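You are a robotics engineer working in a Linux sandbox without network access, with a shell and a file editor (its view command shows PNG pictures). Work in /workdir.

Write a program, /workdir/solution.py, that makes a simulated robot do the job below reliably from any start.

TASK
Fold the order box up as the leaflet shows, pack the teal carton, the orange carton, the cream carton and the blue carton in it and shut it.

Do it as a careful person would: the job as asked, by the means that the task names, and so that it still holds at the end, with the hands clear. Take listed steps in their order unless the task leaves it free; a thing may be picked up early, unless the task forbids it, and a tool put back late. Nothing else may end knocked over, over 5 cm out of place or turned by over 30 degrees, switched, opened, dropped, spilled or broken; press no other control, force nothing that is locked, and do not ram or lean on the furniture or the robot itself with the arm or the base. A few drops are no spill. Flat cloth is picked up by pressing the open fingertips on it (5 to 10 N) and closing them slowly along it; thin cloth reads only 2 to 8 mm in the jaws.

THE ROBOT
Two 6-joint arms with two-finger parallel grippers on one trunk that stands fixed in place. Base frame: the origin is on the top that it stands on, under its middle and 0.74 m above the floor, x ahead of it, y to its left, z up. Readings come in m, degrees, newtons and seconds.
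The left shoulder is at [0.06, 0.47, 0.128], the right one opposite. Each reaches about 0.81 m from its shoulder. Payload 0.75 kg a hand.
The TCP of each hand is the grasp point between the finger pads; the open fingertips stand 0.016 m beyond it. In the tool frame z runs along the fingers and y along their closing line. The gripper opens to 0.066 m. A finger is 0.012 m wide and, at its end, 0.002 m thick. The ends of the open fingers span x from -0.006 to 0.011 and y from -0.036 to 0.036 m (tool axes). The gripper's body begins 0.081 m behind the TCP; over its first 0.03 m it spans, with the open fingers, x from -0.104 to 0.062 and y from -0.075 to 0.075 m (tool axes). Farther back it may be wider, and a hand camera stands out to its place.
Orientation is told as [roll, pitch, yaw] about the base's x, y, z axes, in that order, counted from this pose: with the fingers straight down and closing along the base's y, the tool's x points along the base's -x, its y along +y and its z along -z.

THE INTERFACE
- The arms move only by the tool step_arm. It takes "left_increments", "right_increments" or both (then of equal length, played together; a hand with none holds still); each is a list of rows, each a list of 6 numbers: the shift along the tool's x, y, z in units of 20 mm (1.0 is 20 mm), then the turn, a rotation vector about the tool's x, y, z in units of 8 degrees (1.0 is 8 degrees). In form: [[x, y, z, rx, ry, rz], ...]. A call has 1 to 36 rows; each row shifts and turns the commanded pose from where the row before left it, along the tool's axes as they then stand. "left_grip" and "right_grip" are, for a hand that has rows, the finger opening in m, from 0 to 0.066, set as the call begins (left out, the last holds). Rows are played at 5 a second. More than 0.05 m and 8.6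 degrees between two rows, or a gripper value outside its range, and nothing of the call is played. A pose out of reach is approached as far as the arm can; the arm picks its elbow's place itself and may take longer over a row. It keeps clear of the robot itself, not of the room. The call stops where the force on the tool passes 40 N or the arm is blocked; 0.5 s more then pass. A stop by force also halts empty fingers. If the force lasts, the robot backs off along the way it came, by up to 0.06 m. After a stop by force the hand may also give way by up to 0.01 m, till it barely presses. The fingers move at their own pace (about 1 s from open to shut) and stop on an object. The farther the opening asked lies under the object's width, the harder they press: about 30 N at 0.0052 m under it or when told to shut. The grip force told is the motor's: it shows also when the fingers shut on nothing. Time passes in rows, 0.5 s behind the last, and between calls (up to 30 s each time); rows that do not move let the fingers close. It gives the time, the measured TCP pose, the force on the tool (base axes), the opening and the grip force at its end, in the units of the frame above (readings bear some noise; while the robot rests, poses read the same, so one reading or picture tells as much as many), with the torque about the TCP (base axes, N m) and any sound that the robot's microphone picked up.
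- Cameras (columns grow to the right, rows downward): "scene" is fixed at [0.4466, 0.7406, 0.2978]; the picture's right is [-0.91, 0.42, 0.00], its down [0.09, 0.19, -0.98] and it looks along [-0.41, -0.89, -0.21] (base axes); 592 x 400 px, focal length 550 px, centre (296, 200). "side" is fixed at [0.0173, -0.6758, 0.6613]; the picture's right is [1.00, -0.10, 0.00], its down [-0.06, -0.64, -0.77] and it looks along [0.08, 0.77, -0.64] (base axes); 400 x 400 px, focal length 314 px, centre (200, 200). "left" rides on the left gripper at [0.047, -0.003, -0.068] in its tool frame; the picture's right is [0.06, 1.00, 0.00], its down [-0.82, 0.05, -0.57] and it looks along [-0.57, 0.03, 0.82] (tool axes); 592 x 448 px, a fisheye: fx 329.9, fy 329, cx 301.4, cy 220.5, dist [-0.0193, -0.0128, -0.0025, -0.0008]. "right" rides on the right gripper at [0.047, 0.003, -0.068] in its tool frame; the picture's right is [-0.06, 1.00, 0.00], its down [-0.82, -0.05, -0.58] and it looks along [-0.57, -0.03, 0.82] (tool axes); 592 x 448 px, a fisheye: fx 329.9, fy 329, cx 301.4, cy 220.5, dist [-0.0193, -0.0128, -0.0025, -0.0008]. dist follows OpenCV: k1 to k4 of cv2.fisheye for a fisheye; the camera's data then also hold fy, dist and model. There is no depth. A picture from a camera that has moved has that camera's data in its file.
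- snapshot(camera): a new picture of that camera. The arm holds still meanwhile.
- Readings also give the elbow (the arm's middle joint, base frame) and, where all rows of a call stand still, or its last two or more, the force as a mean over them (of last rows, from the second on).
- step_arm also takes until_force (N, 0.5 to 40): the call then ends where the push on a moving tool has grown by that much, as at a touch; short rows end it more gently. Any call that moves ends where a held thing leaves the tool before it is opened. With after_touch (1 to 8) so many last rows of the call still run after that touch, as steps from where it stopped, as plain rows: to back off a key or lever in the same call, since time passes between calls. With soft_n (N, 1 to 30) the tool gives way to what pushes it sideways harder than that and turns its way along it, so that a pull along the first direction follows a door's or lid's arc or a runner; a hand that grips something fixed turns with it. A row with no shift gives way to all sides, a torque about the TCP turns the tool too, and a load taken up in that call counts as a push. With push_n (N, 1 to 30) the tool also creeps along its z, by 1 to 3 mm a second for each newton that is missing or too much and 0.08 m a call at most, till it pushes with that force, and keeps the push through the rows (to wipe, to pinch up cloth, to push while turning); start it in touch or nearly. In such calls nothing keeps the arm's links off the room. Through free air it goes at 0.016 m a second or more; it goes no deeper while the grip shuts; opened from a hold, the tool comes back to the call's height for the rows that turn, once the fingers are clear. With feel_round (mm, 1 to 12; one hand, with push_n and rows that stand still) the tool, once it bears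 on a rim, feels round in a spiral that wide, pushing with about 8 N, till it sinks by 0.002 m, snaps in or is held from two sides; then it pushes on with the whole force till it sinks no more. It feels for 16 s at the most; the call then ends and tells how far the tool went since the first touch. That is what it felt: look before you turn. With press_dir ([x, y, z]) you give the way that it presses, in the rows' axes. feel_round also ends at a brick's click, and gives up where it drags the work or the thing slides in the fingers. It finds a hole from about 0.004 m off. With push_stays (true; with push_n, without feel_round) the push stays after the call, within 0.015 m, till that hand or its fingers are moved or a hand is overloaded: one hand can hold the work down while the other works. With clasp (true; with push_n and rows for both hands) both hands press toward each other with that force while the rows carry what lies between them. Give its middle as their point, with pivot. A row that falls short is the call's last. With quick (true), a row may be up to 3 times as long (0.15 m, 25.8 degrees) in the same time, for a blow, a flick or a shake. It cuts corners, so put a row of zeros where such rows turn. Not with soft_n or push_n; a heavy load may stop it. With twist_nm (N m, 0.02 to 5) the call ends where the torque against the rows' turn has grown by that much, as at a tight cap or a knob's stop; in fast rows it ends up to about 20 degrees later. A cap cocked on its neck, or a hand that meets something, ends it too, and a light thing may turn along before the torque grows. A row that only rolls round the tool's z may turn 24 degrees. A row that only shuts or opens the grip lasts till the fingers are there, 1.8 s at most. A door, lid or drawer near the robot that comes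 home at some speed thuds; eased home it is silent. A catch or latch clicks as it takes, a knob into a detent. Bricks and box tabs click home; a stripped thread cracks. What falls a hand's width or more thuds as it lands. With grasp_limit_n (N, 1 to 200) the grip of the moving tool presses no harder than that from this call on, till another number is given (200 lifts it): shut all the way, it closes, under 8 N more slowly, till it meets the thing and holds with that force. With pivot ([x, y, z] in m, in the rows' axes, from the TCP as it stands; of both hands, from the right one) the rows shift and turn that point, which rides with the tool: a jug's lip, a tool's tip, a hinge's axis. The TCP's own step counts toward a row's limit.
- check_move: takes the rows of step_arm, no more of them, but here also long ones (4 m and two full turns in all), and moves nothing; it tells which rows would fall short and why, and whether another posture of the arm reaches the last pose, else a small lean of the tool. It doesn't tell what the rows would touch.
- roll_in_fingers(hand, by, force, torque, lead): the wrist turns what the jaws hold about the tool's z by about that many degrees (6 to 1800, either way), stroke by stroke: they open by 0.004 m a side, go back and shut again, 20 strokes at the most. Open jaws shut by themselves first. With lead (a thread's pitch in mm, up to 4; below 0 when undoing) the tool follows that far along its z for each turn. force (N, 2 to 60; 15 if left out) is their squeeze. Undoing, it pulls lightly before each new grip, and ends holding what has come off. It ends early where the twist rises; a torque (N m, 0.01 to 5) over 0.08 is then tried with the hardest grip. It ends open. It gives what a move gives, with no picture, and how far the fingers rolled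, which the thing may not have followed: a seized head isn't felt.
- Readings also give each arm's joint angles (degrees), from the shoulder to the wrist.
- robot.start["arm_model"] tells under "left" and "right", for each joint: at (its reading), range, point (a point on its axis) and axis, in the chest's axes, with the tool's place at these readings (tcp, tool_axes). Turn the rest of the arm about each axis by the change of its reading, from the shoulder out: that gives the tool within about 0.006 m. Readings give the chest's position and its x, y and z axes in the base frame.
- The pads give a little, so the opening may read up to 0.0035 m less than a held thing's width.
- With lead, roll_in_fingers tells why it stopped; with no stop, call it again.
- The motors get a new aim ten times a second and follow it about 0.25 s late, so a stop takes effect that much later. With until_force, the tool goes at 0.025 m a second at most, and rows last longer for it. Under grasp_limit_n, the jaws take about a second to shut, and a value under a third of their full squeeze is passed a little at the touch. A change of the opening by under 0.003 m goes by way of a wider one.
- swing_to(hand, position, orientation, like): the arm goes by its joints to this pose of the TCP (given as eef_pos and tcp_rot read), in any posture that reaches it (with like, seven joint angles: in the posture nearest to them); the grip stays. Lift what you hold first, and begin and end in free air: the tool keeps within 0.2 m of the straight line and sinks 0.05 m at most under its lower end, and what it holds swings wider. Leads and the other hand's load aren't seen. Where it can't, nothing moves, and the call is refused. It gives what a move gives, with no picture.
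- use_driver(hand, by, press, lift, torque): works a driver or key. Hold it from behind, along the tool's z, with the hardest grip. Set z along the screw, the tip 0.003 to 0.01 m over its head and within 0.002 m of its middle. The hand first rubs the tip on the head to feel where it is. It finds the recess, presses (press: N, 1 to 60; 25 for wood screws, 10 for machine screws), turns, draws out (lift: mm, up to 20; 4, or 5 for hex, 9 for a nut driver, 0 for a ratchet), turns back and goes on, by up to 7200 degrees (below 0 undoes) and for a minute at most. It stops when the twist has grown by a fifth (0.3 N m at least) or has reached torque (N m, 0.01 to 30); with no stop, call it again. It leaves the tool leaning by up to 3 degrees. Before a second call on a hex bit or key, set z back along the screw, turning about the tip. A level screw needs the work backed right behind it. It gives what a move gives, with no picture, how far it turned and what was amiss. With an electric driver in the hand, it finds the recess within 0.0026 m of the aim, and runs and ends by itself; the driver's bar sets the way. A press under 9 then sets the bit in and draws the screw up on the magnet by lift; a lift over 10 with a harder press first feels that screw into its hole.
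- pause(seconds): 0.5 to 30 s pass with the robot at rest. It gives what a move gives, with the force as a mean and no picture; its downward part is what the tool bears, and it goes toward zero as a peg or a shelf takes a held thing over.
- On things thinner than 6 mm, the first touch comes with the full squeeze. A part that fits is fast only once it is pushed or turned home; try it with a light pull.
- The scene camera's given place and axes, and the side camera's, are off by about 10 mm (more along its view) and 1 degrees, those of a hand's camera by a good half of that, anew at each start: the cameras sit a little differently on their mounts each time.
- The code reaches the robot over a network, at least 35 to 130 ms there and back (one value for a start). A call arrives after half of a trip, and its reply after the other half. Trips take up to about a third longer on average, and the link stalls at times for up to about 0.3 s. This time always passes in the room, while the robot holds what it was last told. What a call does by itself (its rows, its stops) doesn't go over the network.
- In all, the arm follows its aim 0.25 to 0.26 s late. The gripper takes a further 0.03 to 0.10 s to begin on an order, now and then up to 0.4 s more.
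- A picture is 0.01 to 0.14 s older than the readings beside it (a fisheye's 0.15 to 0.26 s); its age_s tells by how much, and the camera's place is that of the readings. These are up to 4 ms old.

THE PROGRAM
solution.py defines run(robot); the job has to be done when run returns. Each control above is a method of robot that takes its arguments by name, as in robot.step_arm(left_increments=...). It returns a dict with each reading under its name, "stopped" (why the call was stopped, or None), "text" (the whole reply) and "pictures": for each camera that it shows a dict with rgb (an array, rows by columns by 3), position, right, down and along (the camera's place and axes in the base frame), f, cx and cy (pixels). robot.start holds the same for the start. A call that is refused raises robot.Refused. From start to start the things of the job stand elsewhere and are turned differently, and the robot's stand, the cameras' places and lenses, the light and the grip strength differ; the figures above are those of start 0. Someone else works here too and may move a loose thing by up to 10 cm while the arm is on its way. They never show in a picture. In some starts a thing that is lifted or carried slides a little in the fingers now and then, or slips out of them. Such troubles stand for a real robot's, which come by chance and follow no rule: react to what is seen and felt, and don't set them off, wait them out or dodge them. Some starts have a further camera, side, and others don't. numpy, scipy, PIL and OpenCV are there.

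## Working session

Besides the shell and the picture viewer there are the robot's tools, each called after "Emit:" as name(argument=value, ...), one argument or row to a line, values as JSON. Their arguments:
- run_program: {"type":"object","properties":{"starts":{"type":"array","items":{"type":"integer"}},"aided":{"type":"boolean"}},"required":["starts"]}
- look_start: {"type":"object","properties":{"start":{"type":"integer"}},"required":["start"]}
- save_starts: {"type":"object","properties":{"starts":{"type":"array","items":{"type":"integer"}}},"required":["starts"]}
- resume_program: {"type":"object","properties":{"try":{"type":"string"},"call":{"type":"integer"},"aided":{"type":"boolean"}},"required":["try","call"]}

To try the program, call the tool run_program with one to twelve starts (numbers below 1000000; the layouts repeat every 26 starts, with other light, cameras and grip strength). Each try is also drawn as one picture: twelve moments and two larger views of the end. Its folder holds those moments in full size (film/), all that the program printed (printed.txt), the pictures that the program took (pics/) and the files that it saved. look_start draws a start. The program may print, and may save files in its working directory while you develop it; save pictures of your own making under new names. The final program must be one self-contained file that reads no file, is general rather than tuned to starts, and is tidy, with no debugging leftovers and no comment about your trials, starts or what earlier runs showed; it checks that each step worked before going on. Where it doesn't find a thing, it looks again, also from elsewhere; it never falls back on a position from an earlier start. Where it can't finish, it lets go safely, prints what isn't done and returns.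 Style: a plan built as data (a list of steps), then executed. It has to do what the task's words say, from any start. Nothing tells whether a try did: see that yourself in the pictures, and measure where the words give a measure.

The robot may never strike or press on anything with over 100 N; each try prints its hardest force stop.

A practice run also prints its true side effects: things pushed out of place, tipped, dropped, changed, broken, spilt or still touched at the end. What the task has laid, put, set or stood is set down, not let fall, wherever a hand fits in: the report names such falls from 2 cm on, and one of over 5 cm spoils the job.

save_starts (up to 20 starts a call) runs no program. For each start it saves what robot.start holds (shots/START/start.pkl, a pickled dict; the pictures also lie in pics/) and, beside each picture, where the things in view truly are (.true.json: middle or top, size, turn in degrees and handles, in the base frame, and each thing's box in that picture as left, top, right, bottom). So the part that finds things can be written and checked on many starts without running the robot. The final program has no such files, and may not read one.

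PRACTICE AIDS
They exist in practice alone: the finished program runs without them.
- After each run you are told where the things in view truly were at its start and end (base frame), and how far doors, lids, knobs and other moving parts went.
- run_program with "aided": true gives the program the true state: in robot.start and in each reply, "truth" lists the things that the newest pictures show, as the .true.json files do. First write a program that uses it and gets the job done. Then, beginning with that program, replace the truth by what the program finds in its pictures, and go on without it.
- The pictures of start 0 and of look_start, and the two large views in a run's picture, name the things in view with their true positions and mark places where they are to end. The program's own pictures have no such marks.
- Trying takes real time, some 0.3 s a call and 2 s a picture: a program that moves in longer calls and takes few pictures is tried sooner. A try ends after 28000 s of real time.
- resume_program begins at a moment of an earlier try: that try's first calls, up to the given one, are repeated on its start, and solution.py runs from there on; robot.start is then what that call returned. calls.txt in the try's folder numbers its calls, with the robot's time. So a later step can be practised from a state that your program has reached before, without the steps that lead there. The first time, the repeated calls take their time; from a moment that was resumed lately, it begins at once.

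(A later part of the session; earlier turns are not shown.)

```bash
cd /workdir; cat dev/pr.sh; dev/pr.sh 052 | cut -c1-260
```

```text
#!/bin/bash
cat /workdir/runs/$1*/printed.txt | sed -e 's/ lbe=[0-9?]*//; s/ rbe=[0-9?]*//; s/ lfe=[0-9?]*//; s/ rfe=[0-9?]*//; s/ ls=[0-9?]*//; s/ rs=[0-9?]*//; s/ fw=[0-9?]*//; s/ wt=[0-9?]*//; s/ iw=[0-9?]*//' | cut -c1-230
   use room 18 l c0 [ 50 283  19] z[ 0.  -0.6 -0.8] x[-1.  0. -0.] q5 66 || r c3 [  0 207   3] z[ 0.4  0.2 -0.9] x[0.8 0.4 0.5] q5 44
228 lid down r at[  1 206   6] e[ 0.7 -1.   4.8] F[-3 -1  8] w0.0 g23.3 box [0.344, 0.102, 0.015] 90.0 t11 bw=11
232 land 1.0 l at[ 51 276  20] e[ 1.5 -0.6  3. ] F[ 3  4 15] w54.7 g0.0 box [0.345, 0.102, 0.011] 90.0 t8 bw=11
233 top l at[ 51 265  23] e[ 1.  -1.3 -2. ] F[-6  4 -4] w55.5 g0.5 | r at[ -1 205  13] e[-0.8 -2.  -5. ] F[ 2  0 -5] w0.0 g23.2 box [0.345, 0.102, 0.011] 90.0 t7 bw=11
234 pressed l at[ 51 262  26] e[ 1.1 -2.9 -1.5] F[-6  4 -7] w56.0 g1.0 | r at[  0 204   5] e[-0.1 -2.5 -0.4] F[-3  1 23] w0.0 g22.6 box [0.345, 0.1, 0.014] 90.0 t10 bw=10 lf=21
235 first l at[ 51 258  34] e[ 1.1 -0.4 -2.2] F[-10   7  -8] w56.2 g1.7 | r at[  0 204   5] e[-0.1 -2.5 -0.4] F[-1  0 24] w0.0 g22.6 box [0.345, 0.1, 0.014] 90.0 t10 bw=10 lf=34
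   over 5 100.40177204555201 0.027774127463080518 [-8.7 -7.3  0.1] box [0.345, 0.1, 0.014] 90.0 t10 bw=10 lf=97
   over 6 109.62637421910989 0.027748714205542417 [-7.7 -7.2 -0.7] box [0.345, 0.1, 0.014] 90.0 t10 bw=10 lf=107
   over 10 117.01610783884466 0.027714552030487432 [-7.8 -5.8 -1. ] box [0.345, 0.1, 0.014] 90.0 t10 bw=10 lf=115
239 held l at[ 51 221  44] e[ 1.2  0.5 -1.9] F[-6  7 -2] w55.9 g1.4 | r at[  0 204   5] e[-0.2 -2.4 -0.4] F[-2  0 24] w0.0 g23.4 box [0.345, 0.1, 0.014] 90.0 t10 bw=10 lf=115
## 242 fold the flap up box [0.347, 0.1, 0.002] 90.0 t0 bw=10 lf=62
STATE 242
   use room 14 r c5 [-125  199   19] z[ 0.6  0.3 -0.8] x[ 0.4 -0.9 -0. ] q5 32 || l c6 [-12 190   3] z[-0.6  0.3 -0.7] x[-0.5 -0.9 -0. ] q5 39
246 lid down l at[-12 189   5] e[ 0.2 -0.5  3.5] F[ 2 -1 11] w0.0 g25.7 box [0.346, 0.1, 0.014] 90.0 t10 bw=10 lf=62
249 land -0.9 r at[-118  200   18] e[-0.3  0.7  1.1] F[-1 -2  9] w54.3 g0.0 box [0.347, 0.1, 0.007] 90.0 t5 bw=10 lf=62
250 top l at[-12 187  16] e[ 0.5 -2.7 -0.1] F[-1  0 -4] w0.0 g25.4 | r at[-109  200   22] e[-0.7  0.8 -0.9] F[-9  2  0] w54.6 g0.4 box [0.347, 0.101, 0.007] 90.0 t4 bw=10 lf=62
251 pressed l at[ -9 189   4] e[ 3.3 -0.8 -0.7] F[ 2 -1 30] w0.0 g26.2 | r at[-105  201   28] e[0.6 2.  0.6] F[ -3  -1 -10] w55.1 g1.8 box [0.345, 0.105, 0.014] 90.0 t10 llw=18 bw=10 rlw=2 lf=62
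252 first l at[ -9 189   4] e[ 3.1 -0.8 -0.6] F[ 0  0 28] w0.0 g26.0 | r at[-99 200  36] e[-3.7  1.  -3.4] F[-13   1  -3] w55.3 g2.6 box [0.345, 0.105, 0.014] 90.0 t10 llw=34 bw=10 rlw=2 lf=62
   over 5 151.0222127640447 0.029028094582973733 [ -1.8 -12.5   5.4] box [0.345, 0.106, 0.014] 90.0 t10 llw=140 bw=10 rlw=2 lf=62
   over 6 158.7344298720279 0.029501668548079948 [ -2.3 -11.2   4.9] box [0.345, 0.106, 0.014] 90.0 t10 llw=150 bw=10 rlw=2 lf=62
255 held l at[ -9 189   4] e[ 3.1 -1.  -0.6] F[ 2  3 24] w0.0 g25.5 | r at[-47 197  32] e[-1.1 -1.6 -2.8] F[-9  1  5] w54.7 g0.4 box [0.345, 0.106, 0.014] 90.0 t10 llw=152 bw=10 rlw=2 lf=62
## 258 fold the left wing up box [0.347, 0.105, 0.002] 90.0 t0 llw=90 bw=10 rlw=1 lf=62
STATE 258
   shift [342. 104.] 90 -> [320.   0.] 60 5
   use room 19 l c3 [ 40 -68  25] z[-0.5  0.  -0.9] x[-0.9 -0.   0.5] q5 45
   use room 20 l c0 [123 190  19] z[-0.6  0.  -0.8] x[ 0.  1. -0.] q5 45 || r c9 [ -8 190   3] z[ 0.5  0.  -0.9] x[-0.  1. -0.] q5 33
268 lid down r at[ -7 190   4] e[0.5 0.1 2.7] F[1 0 8] w0.0 g25.5 box [0.323, 0.0, 0.014] 60.0 t10 llw=90 bw=10 rlw=1 lf=62
271 land 0.6 l at[117 190  20] e[1.1 0.4 2.6] F[ 4  1 13] w54.6 g0.2 box [0.324, -0.001, 0.008] 60.0 t5 llw=89 bw=10 rlw=1 lf=62
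272 top l at[108 190  23] e[ 1.6  0.3 -0.8] F[ 3 -2 -5] w55.4 g0.0 | r at[ -9 191  14] e[-1.2  1.5 -1.8] F[ 1  1 -4] w0.0 g25.5 box [0.324, -0.001, 0.008] 60.0 t5 llw=89 bw=10 rlw=1 lf=62
273 pressed l at[104 190  28] e[0.1 0.5 0.7] F[ 2  0 -6] w56.2 g2.6 | r at[-11 190   3] e[-2.7  0.1 -0.9] F[-3 -2 24] w0.0 g25.8 box [0.324, -0.002, 0.014] 61.0 t10 llw=89 bw=10 rlw=16 lf=62
274 first l at[ 99 190  37] e[ 6.   0.1 -2.3] F[ 8  3 -8] w56.3 g2.6 | r at[-11 191   3] e[-2.9  0.5 -0.9] F[-5 -3 24] w0.0 g25.4 box [0.324, -0.002, 0.014] 61.0 t10 llw=89 bw=10 rlw=32 lf=62
   over 5 149.17569447554231 0.03145828963426852 [-1.7  7.1  5.5] box [0.324, -0.002, 0.014] 61.0 t10 llw=89 bw=10 rlw=142 lf=62
   over 6 156.90641523377633 0.03167537950750614 [-2.7  7.7  5.6] box [0.324, -0.002, 0.014] 61.0 t10 llw=89 bw=10 rlw=152 lf=62
   over 10 164.01367213388966 0.03193378134837337 [0.8 4.5 6.1] box [0.324, -0.002, 0.014] 61.0 t10 llw=89 bw=10 rlw=160 lf=62
278 held l at[ 42 190  31] e[-0.1 -0.4 -1.2] F[4 2 4] w55.5 g0.1 | r at[-11 190   3] e[-2.9  0.3 -0.7] F[-3 -2 25] w0.0 g25.5 box [0.324, -0.003, 0.014] 61.0 t10 llw=89 bw=10 rlw=161 lf=62
## 281 fold the right wing up box [0.325, -0.003, 0.002] 61.0 t0 llw=89 bw=10 rlw=95 lf=62
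STATE 281
   use room 7 l c0 [  0 216  27] z[ 0.  -0.6 -0.8] x[-1.  0. -0.] q5 44 || r c7 [  0 -30   3] z[ 0.   0.3 -1. ] x[-0.   1.   0.3] q5 76
288 raised l at[  2   6 173] e[ 1.6  1.8 -1.7] F[ 7 11 -1] w55.5 g0.3 | r at[  0 -25   3] e[ 0.5  2.3 -2.5] F[-2  2 16] w0.0 g25.5 box [0.327, -0.005, 0.002] 61.0 t0 llw=89? l=23 bw=90 rlw=95? lf=62
## 292 raise the lid box [0.327, -0.005, 0.002] 61.0 t0 llw=89? l=9 bw=44? rlw=95? lf=62
STATE 292
   use room 20 r c3 [-36 -19  12] z[ 0.2  0.  -1. ] x[-1.   0.  -0.2] q5 50
   use room 20 r c0 [-247  153   43] z[ 0.  0. -1.] x[-0.9 -0.4  0. ] q5 57
296 down r at[-246  154   13] e[ 1.6  0.8 -0.3] F[2 1 4] w66.0 g0.1 box [0.327, -0.005, 0.002] 61.0 t0 llw=89 l=9 bw=44 rlw=95 lf=62
297 grip r at[-247  154   11] e[ 0.5  1.1 -1.6] F[-1 -1  2] w41.5 g15.8 box [0.327, -0.005, 0.002] 61.0 t0 llw=89 l=9 bw=44 rlw=95 lf=62
303 set r at[-36 -17  10] e[ 0.5  2.  -0.8] F[ 2 -1  3] w41.5 g15.3 box [0.327, -0.005, 0.002] 61.0 t0 llw=89? l=9? bw=44 rlw=95? lf=62
   carton [-36.44 -16.77   3.  ]
## 305 pack the teal carton box [0.327, -0.005, 0.002] 61.0 t0 llw=89? l=9 bw=44 rlw=95? lf=62
STATE 305
   use room 20 r c3 [-36 -19  12] z[ 0.2  0.  -1. ] x[-1.   0.  -0.2] q5 50
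   use room 18 r c3 [-321  123   43] z[ 0.2  0.1 -1. ] x[-0.9 -0.3 -0.2] q5 42
308 down r at[-321  125   13] e[-0.6  1.7  0.5] F[0 2 4] w66.0 g0.0 box [0.327, -0.005, 0.002] 61.0 t0 llw=89 l=9 bw=44 rlw=95 lf=62
309 grip r at[-322  123   12] e[-1.   0.4 -1.4] F[4 3 3] w39.4 g16.0 box [0.327, -0.005, 0.002] 61.0 t0 llw=89 l=9 bw=44 rlw=95 lf=62
314 set r at[ 37 -22  10] e[ 0.8 -1.6 -0.6] F[2 2 4] w39.4 g15.7 box [0.327, -0.005, 0.002] 61.0 t0 llw=89? l=9 bw=44 rlw=95? lf=62
   carton [ 37.27 -23.93   3.  ]
## 316 pack the orange carton box [0.329, -0.005, 0.002] 61.0 t0 llw=89? l=9 bw=43 rlw=95? lf=62
STATE 316
   use room 20 r c3 [-36 -19  12] z[ 0.2  0.  -1. ] x[-1.   0.  -0.2] q5 50
   use room 20 r c0 [-212   70   43] z[ 0.  0. -1.] x[-0.9 -0.3  0. ] q5 57
319 down r at[-212   72   13] e[0.3 2.  0.5] F[2 0 3] w66.0 g0.0 box [0.329, -0.005, 0.002] 61.0 t0 llw=89 l=9 bw=43 rlw=95 lf=62
320 grip r at[-213   72   13] e[-0.3  2.4 -0. ] F[-1 -1  4] w35.2 g15.4 box [0.329, -0.005, 0.002] 61.0 t0 llw=89 l=9 bw=43 rlw=95 lf=62
325 set r at[-31  24  22] e[ 2.7 -4.2 10.9] F[ 2 -1 18] w35.2 g16.3 box [0.329, -0.005, 0.001] 61.0 t0 llw=89? l=9? bw=43 rlw=95? lf=62
   carton [-31.06  25.09   3.  ]
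## 327 pack the cream carton box [0.329, -0.005, 0.002] 61.0 t0 llw=89 l=9 bw=43 rlw=95? lf=62
STATE 327
   use room 20 r c3 [-36 -19  12] z[ 0.2  0.  -1. ] x[-1.   0.  -0.2] q5 50
   use room 18 r c3 [-287   39   43] z[ 0.2  0.1 -1. ] x[-0.9 -0.4 -0.2] q5 43
330 down r at[-287   41   15] e[-0.4  1.9  1.7] F[0 2 4] w66.0 g0.1 box [0.329, -0.005, 0.002] 61.0 t0 llw=89 l=9 bw=43 rlw=95 lf=62
331 grip r at[-288   41   13] e[-1.4  1.8 -0.1] F[2 1 3] w39.4 g15.8 box [0.329, -0.005, 0.002] 61.0 t0 llw=89 l=9 bw=43 rlw=95 lf=62
335 set r at[35 26 11] e[ 1.3 -2.6  0.5] F[2 0 4] w39.4 g15.9 box [0.329, -0.005, 0.002] 61.0 t0 llw=89? l=9 bw=43 rlw=95? lf=62
   carton [36.45 27.06  3.  ]
## 337 pack the blue carton box [0.329, -0.005, 0.002] 61.0 t0 llw=89? l=9 bw=43 rlw=95 lf=62
STATE 337
   use room 20 l c0 [  0 230  71] z[ 0.  -0.8 -0.6] x[-0.   0.6 -0.8] q5 41 || r c4 [  0 -78  35] z[ 0.3  0.7 -0.6] x[-0.3 -0.6 -0.8] q5 75
344 push l at[  2  77 147] e[ 2.   0.4 -1.3] F[ 7  8 -1] w0.0 g26.1 | r at[ -2 -78  30] e[-1.6  0.1 -4.9] F[ 8 -4 -3] w0.0 g18.3 box [0.329, -0.005, 0.002] 61.0 t0 llw=89 l=14 bw=81 rlw=95 lf=62
345 push l at[ 1 30 69] e[ 0.5 -0.7 -1.4] F[5 7 4] w0.0 g25.7 | r at[ -2 -78  31] e[-1.5  0.1 -4.3] F[ 7 -4 -3] w0.0 g17.6 box [0.329, -0.005, 0.002] 61.0 t0 llw=89? l=69 bw=90 rlw=95 lf=62
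346 ready l at[ 1 30 68] e[ 0.5 -0.7 -1.9] F[5 7 3] w0.0 g25.7 | r at[  0 -86  98] e[ 0.4  2.  -6.3] F[14 -8 -2] w0.0 g18.5 box [0.329, -0.005, 0.002] 61.0 t0 llw=89 l=69 bw=90 rlw=95 lf=62
347 tuck l at[ 1 31 66] e[ 0.6 -0.  -4. ] F[3 5 2] w0.0 g26.0 | r at[  1 -68  71] e[ 1.1 -9.1 -4.3] F[13 -9 -2] w0.0 g19.0 box [0.329, -0.005, 0.002] 61.0 t0 llw=89? l=74 bw=89 rlw=95 lf=73
348 tuck 70 l at[ 1 31 63] e[ 1.   0.9 -4.5] F[3 7 3] w0.0 g25.8 | r at[  1 -66  68] e[ 1.2 -5.5  1.2] F[ 2 -1  3] w0.0 g18.2 box [0.329, -0.005, 0.002] 61.0 t0 llw=89? l=80 bw=88 rlw=95 lf=64
349 tuck 74 l at[ 1 30 60] e[ 1.2  1.8 -5. ] F[5 8 4] w0.0 g25.6 | r at[  1 -67  61] e[ 1.4 -5.1  2.7] F[ 3 -2  6] w0.0 g18.7 box [0.329, -0.005, 0.002] 61.0 t0 llw=89? l=84 bw=88 rlw=95 lf=56
350 tuck 77 l at[ 1 30 59] e[ 1.1  2.  -4.2] F[3 5 5] w0.0 g25.7 | r at[  2 -69  59] e[ 1.6 -5.9  6.2] F[-5  1  7] w0.0 g18.3 box [0.329, -0.005, 0.002] 61.0 t0 llw=89? l=85 bw=88 rlw=95 lf=50
351 out l at[ 1 29 59] e[ 0.8  1.9 -2.8] F[2 5 4] w0.0 g25.9 | r at[  1 -94  57] e[ 1.1 -1.9  1. ] F[-12   7   2] w0.0 g18.6 box [0.329, -0.005, 0.002] 61.0 t0 llw=89? l=85 bw=89 rlw=95 lf=48
352 push 85 l at[ 1 28 58] e[1.  1.  0.1] F[6 9 9] w0.0 g25.5 box [0.329, -0.005, 0.002] 61.0 t0 llw=89? l=85 bw=90 rlw=95 lf=43
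353 push 90 l at[ 1 27 57] e[0.7 0.8 3.2] F[ 7 13 14] w0.0 g25.7 box [0.329, -0.005, 0.001] 61.0 t0 llw=89? l=85 bw=91 rlw=95 lf=36
354 push 90 l at[ 0 27 56] e[0.5 0.8 2.3] F[-4 -1 21] w0.0 g25.7 box [0.329, -0.005, 0.001] 61.0 t0 llw=89? l=86 bw=91 rlw=95 lf=30
356 ease l at[ 1 27 61] e[ 0.7  0.9 -4.5] F[-1 -1 -3] w0.0 g25.8 box [0.329, -0.005, 0.002] 61.0 t0 llw=89? l=80 bw=90 rlw=95 lf=43
357 ease l at[ -2  85 140] e[-1.6 -0.6 -4.2] F[-7 -8  1] w0.0 g25.4 box [0.329, -0.005, 0.002] 61.0 t0 llw=89 l=52 bw=52 rlw=95 lf=47
## 358 shut the lid box [0.329, -0.005, 0.002] 61.0 t0 llw=89 l=52 bw=52 rlw=95 lf=47
STATE 358
## 361 end box [0.329, -0.005, 0.002] 61.0 t0 llw=89 l=52 bw=52 rlw=95 lf=47
```

View /workdir/runs/052_start24/film.png

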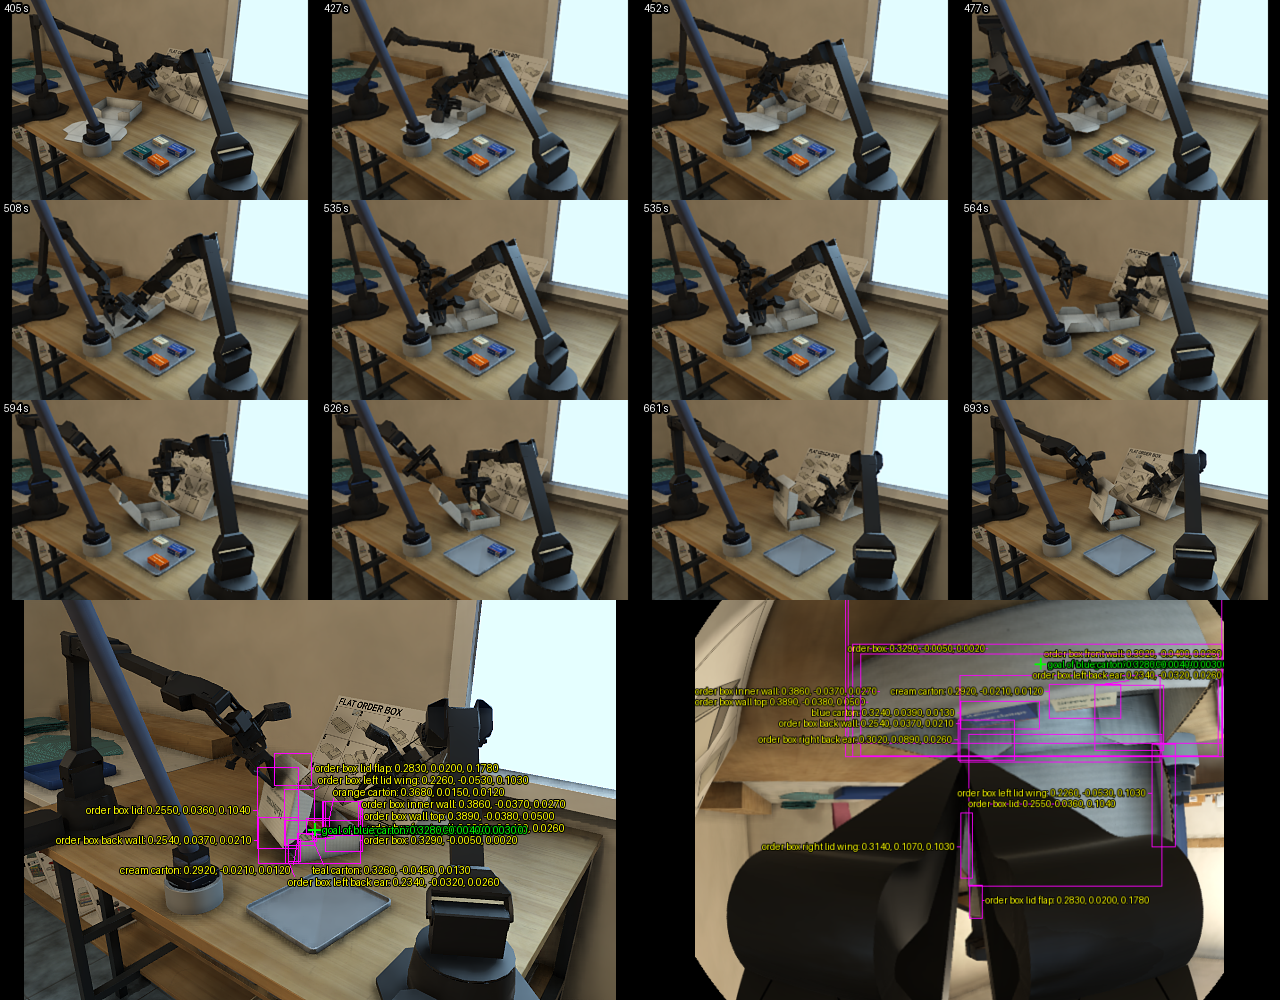

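```bash
cd /workdir; cat dev/p1_base.py dev/p2_arm.py dev/p3_box.py
```

```text
import collections
import copy
import itertools
import re

import numpy as np
import cv2
from scipy.ndimage import gaussian_filter, map_coordinates
from scipy.optimize import least_squares
from scipy.spatial import cKDTree
from scipy.spatial.transform import Rotation

HANDS = ("left", "right")
DOWN = np.diag([-1.0, 1.0, -1.0])
UP = np.array([0.0, 0.0, 1.0])
TIP = np.array([0.0038, 0.0, 0.016])  # middle of the fingertips, in the tool frame
OPEN = 0.066


class Trouble(Exception):
    """A step that cannot be finished."""


# ---------------------------------------------------------------- geometry

def turn(axis, angle):
    """Rotation matrix about a unit axis; the angle is in radians."""
    x, y, z = axis
    c, s = np.cos(angle), np.sin(angle)
    d = 1 - c
    return np.array([[c + x * x * d, x * y * d - z * s, x * z * d + y * s],
                     [x * y * d + z * s, c + y * y * d, y * z * d - x * s],
                     [x * z * d - y * s, y * z * d + x * s, c + z * z * d]])


def rot_x(degrees):
    return turn((1, 0, 0), np.radians(degrees))


def rot_y(degrees):
    return turn((0, 1, 0), np.radians(degrees))


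def rot_z(degrees):
    return turn((0, 0, 1), np.radians(degrees))


def exp_rot(vector):
    angle = np.sqrt(vector @ vector)
    return turn(vector / angle, angle) if angle > 1e-12 else np.eye(3)


def log_rot(matrix):
    skew = np.array([matrix[2, 1] - matrix[1, 2], matrix[0, 2] - matrix[2, 0], matrix[1, 0] - matrix[0, 1]]) / 2
    sine, cosine = np.sqrt(skew @ skew), (np.trace(matrix) - 1) / 2
    if cosine < -0.9:
        return Rotation.from_matrix(matrix).as_rotvec()
    return skew * (np.arctan2(sine, cosine) / sine if sine > 1e-12 else 1.0)


def nearest_rotation(matrix):
    u, _, v = np.linalg.svd(matrix)
    return u @ v


def wrap(degrees, period=360.0):
    return (degrees + period / 2) % period - period / 2


def hand_rot(heading, lean=0.0, spin=0.0):
    """Tool axes: the fingers lean from straight down toward the heading, then spin about themselves."""
    return rot_z(heading) @ rot_y(-lean) @ DOWN @ rot_z(spin)


class Pose:
    """A place p with axes R; as the aim of a hand, also the force that the hand is to exert there."""

    def __init__(self, p, R=np.eye(3), push=(0, 0, 0)):
        self.p, self.R, self.push = np.asarray(p, float), R, np.asarray(push, float)

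    def __matmul__(self, other):
        if isinstance(other, Pose):
            return Pose(self.p + self.R @ other.p, self.R @ other.R, self.R @ other.push)
        return np.asarray(other, float) @ self.R.T + self.p

    def inv(self):
        return Pose(-self.R.T @ self.p, self.R.T)

    def shifted(self, by):
        return Pose(self.p + by, self.R, self.push)

    def pressing(self, newtons):
        return Pose(self.p, self.R, -newtons * UP)

    def toward(self, other, part):
        return Pose(self.p + (other.p - self.p) * part, self.R @ exp_rot(log_rot(self.R.T @ other.R) * part),
                    self.push + (other.push - self.push) * part)

    def gap(self, other):
        """Distance in m and angle in degrees."""
        return np.linalg.norm(other.p - self.p), np.degrees(np.linalg.norm(log_rot(self.R.T @ other.R)))

    @property
    def yaw(self):
        return np.degrees(np.arctan2(self.R[1, 0], self.R[0, 0]))


def on_table(x, y, yaw):
    return Pose([x, y, 0.0], rot_z(yaw))


# ---------------------------------------------------------------- arms

JOINTS = [0, 1, 3, 4, 5, 6]  # the third reading is no joint
UPPER_ARM, FOREARM, HAND_LENGTH, CRANK = 0.3059, 0.3, 0.2, np.radians(11.24)


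class Arm:
    """One arm: its chain of joints, where it truly is for given readings, and how it trails its command."""

    def __init__(self, name, start):
        model, chest = start["arm_model"][name], np.array(start["chest position"])
        self.name = name
        self.at = np.radians(np.array(model["at"])[JOINTS])
        self.points = np.array(model["point"])[JOINTS] + chest
        self.axes = np.array(model["axis"])[JOINTS]
        self.axes /= np.linalg.norm(self.axes, axis=1)[:, None]
        self.limits = np.radians(np.array(model["range"])[JOINTS]) + np.radians([2.5, -2.5])
        self.rest = Pose(np.array(model["tcp"]) + chest, nearest_rotation(np.array(model["tool_axes"]).T))
        self.shoulder = self.chain(np.zeros(6))[2][1]
        side = 1 if name == "left" else -1
        self.nominal_mount = Pose([0.047, -0.003 * side, -0.068], rot_z(90 - 3.4 * side) @ rot_x(-35.1))
        self.errors = np.zeros(len(ERROR_SPREAD))
        self.trailing, self.load = [], np.zeros((0, 3))  # load: points round a thing in the hand
        self.friction, self.bias = FRICTION.copy(), np.zeros(6)
        self.way = np.zeros(6)
        self.read(start)
        self.resync()

    def chain(self, q):
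        """Tool pose, joint axes and joint points for joint angles q."""
        R, t, axes, points = np.eye(3), np.zeros(3), np.empty((6, 3)), np.empty((6, 3))
        for i in range(6):
            axes[i], points[i] = R @ self.axes[i], R @ self.points[i] + t
            R = R @ turn(self.axes[i], q[i] - self.at[i])
            t = points[i] - R @ self.points[i]
        return Pose(t, R) @ self.rest, axes, points

    def weight_torque(self, q):
        """Rough torque of the arm's own weight about each joint."""
        tool, axes, points = self.chain(q)
        masses = [(1.0, (points[1] + points[2]) / 2, 1), (0.8, (points[2] + points[4]) / 2, 3),
                  (0.9, (points[4] + tool.p) / 2 - 0.01 * tool.R[:, 0], 5)]
        torque = np.zeros(6)
        for mass, centre, last in masses:
            lever = centre - points[:last + 1]
            torque[:last + 1] += 9.8 * mass * (lever[:, 0] * axes[:last + 1, 1] - lever[:, 1] * axes[:last + 1, 0])
        return torque

    def deviation(self, torque, way, errors):
        """How far the true joint angles lie from their readings: offset, flex and play."""
        loaded = np.tanh(torque / PLAY_TORQUE)
        return errors[:6] + errors[12:18] * torque + errors[18:24] * (loaded - way * (1 - loaded ** 2))

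    def mount(self, errors=None):
        errors = self.errors if errors is None else errors
        return Pose(self.nominal_mount.p + errors[6:9], exp_rot(errors[9:12]) @ self.nominal_mount.R)

    def true_tool(self, q, way):
        return self.chain(q + self.deviation(self.weight_torque(q), way, self.errors))[0]

    def solve(self, tool, q):
        """Joint angles near q that put the chain's tool at a pose, and what is left over."""
        q = q.copy()
        for _ in range(40):
            now, axes, points = self.chain(q)
            miss = np.r_[tool.p - now.p, 0.2 * log_rot(tool.R @ now.R.T)]
            if np.abs(miss).max() < 2e-6:
                break
            jac = np.vstack([np.cross(axes, now.p - points).T, 0.2 * axes.T])
            step = np.linalg.solve(jac.T @ jac + 1e-6 * np.eye(6), jac.T @ miss)
            q += step * min(1.0, 0.3 / np.abs(step).max())
        return q, np.linalg.norm(miss)

    def joints_for(self, tip, q, way):
        """Readings at which the fingertips truly stand at a pose."""
        off = self.deviation(self.weight_torque(q), way, self.errors)
        true, miss = self.solve(tip @ Pose(-TIP), q + off)
        q = true - self.deviation(self.weight_torque(true), way, self.errors)
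        if miss > 1e-3 or np.any(q < self.limits[:, 0]) or np.any(q > self.limits[:, 1]):
            raise Trouble(f"the {self.name} arm does not reach {np.round(tip.p, 3)} (joints {np.degrees(q).round()})")
        return q

    def postures(self, P, R):
        """Rough joint angles along runs of fingertip places and axes, for the better wrist flip, and their margin in degrees."""
        sign, wrist = self.axes[0, 2], P + R @ (-TIP - [0, 0, HAND_LENGTH]) - self.shoulder
        bend = np.arccos(np.clip(((wrist ** 2).sum(axis=-1) - UPPER_ARM ** 2 - FOREARM ** 2) / (2 * UPPER_ARM * FOREARM), -1, 1))
        lift = (np.arctan2(np.hypot(wrist[..., 0], wrist[..., 1]), wrist[..., 2])
                - np.arctan2(FOREARM * np.sin(bend), UPPER_ARM + FOREARM * np.cos(bend)))
        heading = np.arctan2(wrist[..., 1], wrist[..., 0])
        c, s, C, S = (f(angle)[..., None] for angle in (heading, lift + bend) for f in (np.cos, np.sin))
        outward, y = c * R[..., 0, :] + s * R[..., 1, :], c * R[..., 1, :] - s * R[..., 0, :]
        x, z = C * outward - S * R[..., 2, :], S * outward + C * R[..., 2, :]
        q = np.stack([sign * heading, lift - CRANK, bend + CRANK, sign * np.arctan2(y[..., 2], x[..., 2]),
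                      np.arccos(np.clip(z[..., 2], -1, 1)), sign * np.arctan2(z[..., 1], -z[..., 0])], axis=-1)
        q = wrap(np.array([q, q * [1, 1, 1, 1, -1, 1] + np.pi * np.array([0, 0, 0, 1, 0, 1])]), 2 * np.pi)
        q[..., 1:, :] = q[..., :1, :] + np.cumsum(wrap(np.diff(q, axis=-2), 2 * np.pi), axis=-2)
        margin = np.minimum(q - self.limits[:, 0], self.limits[:, 1] - q).min(axis=-1)
        margin = np.degrees(np.minimum(margin, np.minimum(np.abs(q[..., 4]) - 0.22, bend / 2 - 0.1)).min(axis=-1))
        flipped = np.diff(np.minimum(margin, 25) - np.abs(q[..., 3]).max(axis=-1), axis=0)[0] > 0
        return np.where(flipped[..., None, None], q[1], q[0]), np.where(flipped, margin[1], margin[0])

    def joints_along(self, *tips):
        return self.postures(np.array([tip.p for tip in tips]), np.array([tip.R for tip in tips]))[0]

    def read(self, reply):
        name = self.name
        self.reading = Pose(reply[name + "_eef_pos"],
                            Rotation.from_euler("xyz", reply[name + "_tcp_rot"], degrees=True).as_matrix() @ DOWN)
        self.angles = reply[name + "_joint angles"]
        q = np.radians(np.array(self.angles)[JOINTS])
        self.q = (q + self.solve(self.reading, q)[0]) / 2
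        self.force = np.array(reply[name + "_wrist_force"])
        self.width = reply[name + "_grip_width"]
        self.squeeze = reply[name + "_grasp_force"]

    def resync(self):
        """Takes the measured pose as the commanded one."""
        self.command, self.q_command, self.q_goal = self.reading, self.q.copy(), self.q.copy()
        self.goal = self.tip

    @property
    def tip(self):
        return self.true_tool(self.q, self.way) @ Pose(TIP)

    @property
    def camera(self):
        return self.true_tool(self.q, self.way) @ self.mount()

    def effort(self, tip, q):
        """How far the soft joints have to be led on for the fingertips to exert their push."""
        _, axes, points = self.chain(q)
        return np.cross(axes, tip.p - points) @ tip.push / STIFFNESS

    def commands_for(self, tips):
        """Joint commands that lead the fingertips through poses, ahead by the friction and the sag."""
        q, way, anchor, plan = self.q_goal, self.way, self.q_goal + self.effort(self.goal, self.q_goal), []
        for tip in tips:
            q = self.joints_for(tip, q, way)
            led = q + self.effort(tip, q)
            moved = np.abs(led - anchor) > np.radians(0.12)
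            way, anchor = np.where(moved, np.sign(led - anchor), way), np.where(moved, led, anchor)
            plan.append((tip, q, way, led + self.friction * way - SAG * self.weight_torque(q) + self.bias))
        return plan

    def rows_to(self, q):
        """How many rows it takes to bring the command to these joint angles."""
        return int((self.command.gap(self.chain(q)[0]) / np.array([0.049, 8.5])).max()) + 1

    def learn_trailing(self):
        """Refits friction and bias from how far the arm came to rest behind its command in free air."""
        self.trailing.append((self.way.copy(), self.q_command - self.q + SAG * self.weight_torque(self.q)))
        way, behind = (np.array(column) for column in zip(*self.trailing))
        for i in range(6):
            rows = np.vstack([np.c_[way[:, i], np.ones(len(way))], np.diag([2.0, 1.0])])
            self.friction[i], self.bias[i] = np.linalg.lstsq(rows, np.r_[behind[:, i], 2 * FRICTION[i], 0], rcond=None)[0]


FRICTION = np.radians([0.33, 0.48, 0.5, 0.15, 0.15, 0.3])
SAG = np.radians([0.0, 0.08, 0.11, 0.3, 0.0, 0.0])  # per N m
STIFFNESS = np.array([95.0, 250.0, 240.0, 70.0, 80.0, 40.0])  # N m per radian
PLAY_TORQUE = np.array([0.3, 0.3, 0.3, 0.08, 0.1, 0.03])
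ERROR_SPREAD = np.r_[np.radians([1.0, 1.0, 1.0, 2.0, 2.0, 2.0]), [0.005] * 3, np.radians([0.7] * 3),
                     np.radians([0.01, 0.08, 0.15, 0.6, 0.5, 0.1]), np.radians([0.2, 0.05, 0.05, 0.3, 0.3, 0.3])]


class Rig:
    """Both arms, moved through true fingertip poses."""

    def __init__(self, robot):
        self.robot = robot
        self.arms = {name: Arm(name, robot.start) for name in HANDS}

    def take(self, reply):
        for arm in self.arms.values():
            arm.read(reply)
        return reply

    def move(self, paths, grip=None, pace=0.02, swing=6.0, wait=0, **options):
        """Leads each arm in paths through its list of poses, in step."""
        tips = {arm: [] for arm in paths}
        last = {arm: arm.goal for arm in paths}
        for i in range(max(len(path) for path in paths.values())):
            aims = {arm: path[min(i, len(path) - 1)] for arm, path in paths.items()}
            gaps = np.array([[*last[arm].gap(aims[arm]), np.linalg.norm(aims[arm].push - last[arm].push),
                              np.ptp(arm.joints_along(last[arm], aims[arm]), axis=0).max()] for arm in paths])
            count = max(1, int(np.ceil((gaps / [pace, swing, 6.5, 0.18]).max() - 1e-6)))
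            for arm in paths:
                tips[arm] += [last[arm].toward(aims[arm], k / count) for k in range(1, count + 1)]
            last = aims
        plans = {arm: arm.commands_for(tips[arm] + [last[arm]] * wait) for arm in paths}
        for first in range(0, len(next(iter(plans.values()))), 34):
            self.play({arm: plan[first:first + 34] for arm, plan in plans.items()}, grip or {}, options)

    def play(self, plans, grip, options):
        """Sends one call. A card that slips from between the fingers ends it early; the rest is then sent anew."""
        call, count = dict(options), max(arm.rows_to(plan[0][3]) for arm, plan in plans.items())
        for arm, plan in plans.items():
            first = arm.chain(plan[0][3])[0]
            aims = [arm.command.toward(first, k / count) for k in range(1, count)] + [arm.chain(row[3])[0] for row in plan]
            steps = [a.inv() @ b for a, b in zip([arm.command] + aims, aims)]
            call[arm.name + "_increments"] = [np.r_[step.p / 0.02, np.degrees(log_rot(step.R)) / 8].tolist() for step in steps]
            arm.command, (arm.goal, arm.q_goal, arm.way, arm.q_command) = aims[-1], plan[-1]
            if arm in grip:
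                call[arm.name + "_grip"] = float(grip[arm])
        reply = self.take(self.robot.step_arm(**call))
        slipped = re.search(r"row (\d+).*held thing left", reply["stopped"] or "")
        if slipped:
            rest = {arm: plan[min(max(int(slipped[1]) - count, 0), len(plan) - 1):] for arm, plan in plans.items()}
            for arm in self.arms.values():
                arm.command = arm.reading
                rest.setdefault(arm, [(arm.goal, arm.q_goal, arm.way, arm.q_command)] * max(map(len, rest.values())))
            return self.play(rest, grip, options)
        if reply["stopped"] or "out of reach" in reply["text"]:
            for arm in self.arms.values() if reply["stopped"] else plans:
                arm.resync()
            raise Trouble(f"a move was cut short: {reply['stopped'] or 'out of reach'}")
        for arm in plans:
            if np.abs(arm.q - arm.q_goal).max() > 0.2:
                arm.q_goal = arm.joints_for(arm.goal, arm.q, arm.way)

    def sync(self, arm):
        """Makes the commanded pose a known one. The arm has to be in free air."""
        aim = arm.chain(arm.q - SAG * arm.weight_torque(arm.q))[0]
        angles = Rotation.from_matrix(aim.R @ DOWN).as_euler("xyz", degrees=True)
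        self.take(self.robot.swing_to(hand=arm.name, position=aim.p.tolist(), orientation=angles.tolist(), like=list(arm.angles)))
        arm.resync()
        arm.command = aim

    def swing(self, arm, tip, q):
        """Goes through free air by the joints to a fingertip pose, in the posture nearest to q."""
        q = arm.joints_for(tip, q, arm.way)
        way = np.where(np.abs(q - arm.q) > 0.02, np.sign(q - arm.q), arm.way)
        command = q + arm.friction * way - SAG * arm.weight_torque(q) + arm.bias
        aim = arm.chain(command)[0]
        angles = Rotation.from_matrix(aim.R @ DOWN).as_euler("xyz", degrees=True)
        reply = self.take(self.robot.swing_to(hand=arm.name, position=aim.p.tolist(), orientation=angles.tolist(),
                                              like=np.insert(np.degrees(command), 2, 0).tolist()))
        if reply["stopped"] or np.abs(arm.q - q).max() > 0.2:
            for each in self.arms.values():
                each.resync()
            raise Trouble(f"the {arm.name} arm did not arrive")
        arm.goal, arm.q_goal, arm.way, arm.command, arm.q_command = tip, q, way, aim, command

    def picture(self, camera):
        return self.robot.snapshot(camera=camera)["pictures"][camera]


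# ---------------------------------------------------------------- the box
# Box frame: the origin lies under the middle of the floor, u (x) runs to the box's right, v (y) toward its lid.

CARD = 0.003
HALF_WIDTH, HALF_DEPTH, WALL = 0.0965, 0.0715, 0.048


def mirrored(half):
    return half + [(-u, v) for u, v in half[::-1]]


def make_panels():
    """name: (parent, point on the crease, axis that folds it up, outline counter-clockwise), lying flat, in m."""
    panels = {
        "floor": (None, (0, 71.5), (-1, 0), mirrored([(96.5, -71.5), (96.5, 71.5)])),
        "front": ("floor", (0, -71.5), (-1, 0), mirrored([(97, -119.6), (97, -71.5)])),
        "top": ("front", (0, -119.6), (-1, 0), mirrored([(94.3, -126.6), (94.3, -119.6)])),
        "inner": ("top", (0, -126.6), (-1, 0), mirrored(
            [(37, -172.6), (38, -175.8), (69, -175.8), (70, -172.6), (90.8, -172.6), (94, -126.6)])),
        "back": ("floor", (0, 71.5), (1, 0), mirrored([(96.5, 71.5), (96.5, 119.6)])),
        "lid": ("back", (0, 119.6), (1, 0), mirrored([(92.2, 119.6), (92.2, 252.7)])),
        "flap": ("lid", (0, 252.7), (1, 0), mirrored([(86.8, 252.7), (75.5, 292.3)])),
    }
    right = {
        "side": ("floor", (96.5, 0), (0, -1), [(96.5, -68.3), (144.5, -68.3), (144.5, 68.3), (96.5, 68.3)]),
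        "front ear": ("side", (0, -68.3), (-1, 0),
                      [(99.8, -128.4), (132.5, -128.4), (142.6, -108.3), (142.6, -68.3), (99.8, -68.3)]),
        "back ear": ("side", (0, 68.3), (1, 0),
                     [(99.6, 68.3), (142.6, 68.3), (142.6, 104), (132.4, 123.8), (99.6, 123.8)]),
        "wing": ("lid", (92.2, 0), (0, -1),
                 [(92.2, 126), (100, 127.5), (108, 133), (120, 146), (132, 169.5), (132, 230), (92.2, 245.8)]),
    }
    for name, (parent, point, axis, outline) in right.items():
        for side, sign in (("right ", 1), ("left ", -1)):
            panels[side + name] = (side + parent if parent == "side" else parent, (point[0] * sign, point[1]),
                                   (axis[0], axis[1] * sign), [(u * sign, v) for u, v in outline[::sign]])
    return {name: (parent, np.r_[np.array(point) / 1000, CARD / 2], np.r_[axis, 0.0], np.array(outline) / 1000)
            for name, (parent, point, axis, outline) in panels.items()}


PANELS = make_panels()
SLOTS = [np.array([(a, -67), (a, -62.7), (b, -62.7), (b, -67)]) / 1000 for a, b in ((35.8, 71.5), (-71.5, -35.8))]


def panel_poses(angles):
    """Where each panel's flat outline goes when the creases stand at these angles (degrees; 0 if left out).

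    The floor's angle is that by which the box tips over its back crease."""
    poses = {}
    for name, (parent, point, axis, _) in PANELS.items():
        R = turn(axis, np.radians(angles.get(name, 0.0)))
        poses[name] = (poses[parent] if parent else Pose([0, 0, 0])) @ Pose(point - R @ point, R)
    return poses


def cut_edges():
    """Points along the cut edges: panel number, place on the flat sheet, outward normal."""
    rows = []
    for number, (name, (parent, point, axis, outline)) in enumerate(PANELS.items()):
        creases = [(point, axis)] * bool(parent) + [(p, a) for up, p, a, _ in PANELS.values() if up == name]
        for ring in [outline] + (SLOTS if name == "floor" else []):
            for a, b in zip(ring, np.roll(ring, -1, axis=0)):
                length = np.linalg.norm(b - a)
                along = (b - a) / length
                if any(abs((a - p[:2]) @ [x[1], -x[0]]) + abs((b - p[:2]) @ [x[1], -x[0]]) < 1e-4 for p, x in creases):
                    continue
                rows += [(number, *(a + along * t), along[1], -along[0]) for t in np.arange(0.003, length - 0.002, 0.003)]
    rows = np.array(rows)
    return rows[:, 0].astype(int), rows[:, 1:3], rows[:, 3:5]


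EDGE_PANEL, EDGE_PLACE, EDGE_NORMAL = cut_edges()


# The cartons: length, width and height, and the place of each in the box.
CARTONS = {"teal": (0.058, 0.042, 0.02), "orange": (0.062, 0.04, 0.018), "cream": (0.05, 0.036, 0.018), "blue": (0.054, 0.04, 0.02)}
PLACES = {"teal": (-0.036, -0.019), "orange": (0.036, -0.02), "cream": (-0.034, 0.028), "blue": (0.034, 0.029)}
```

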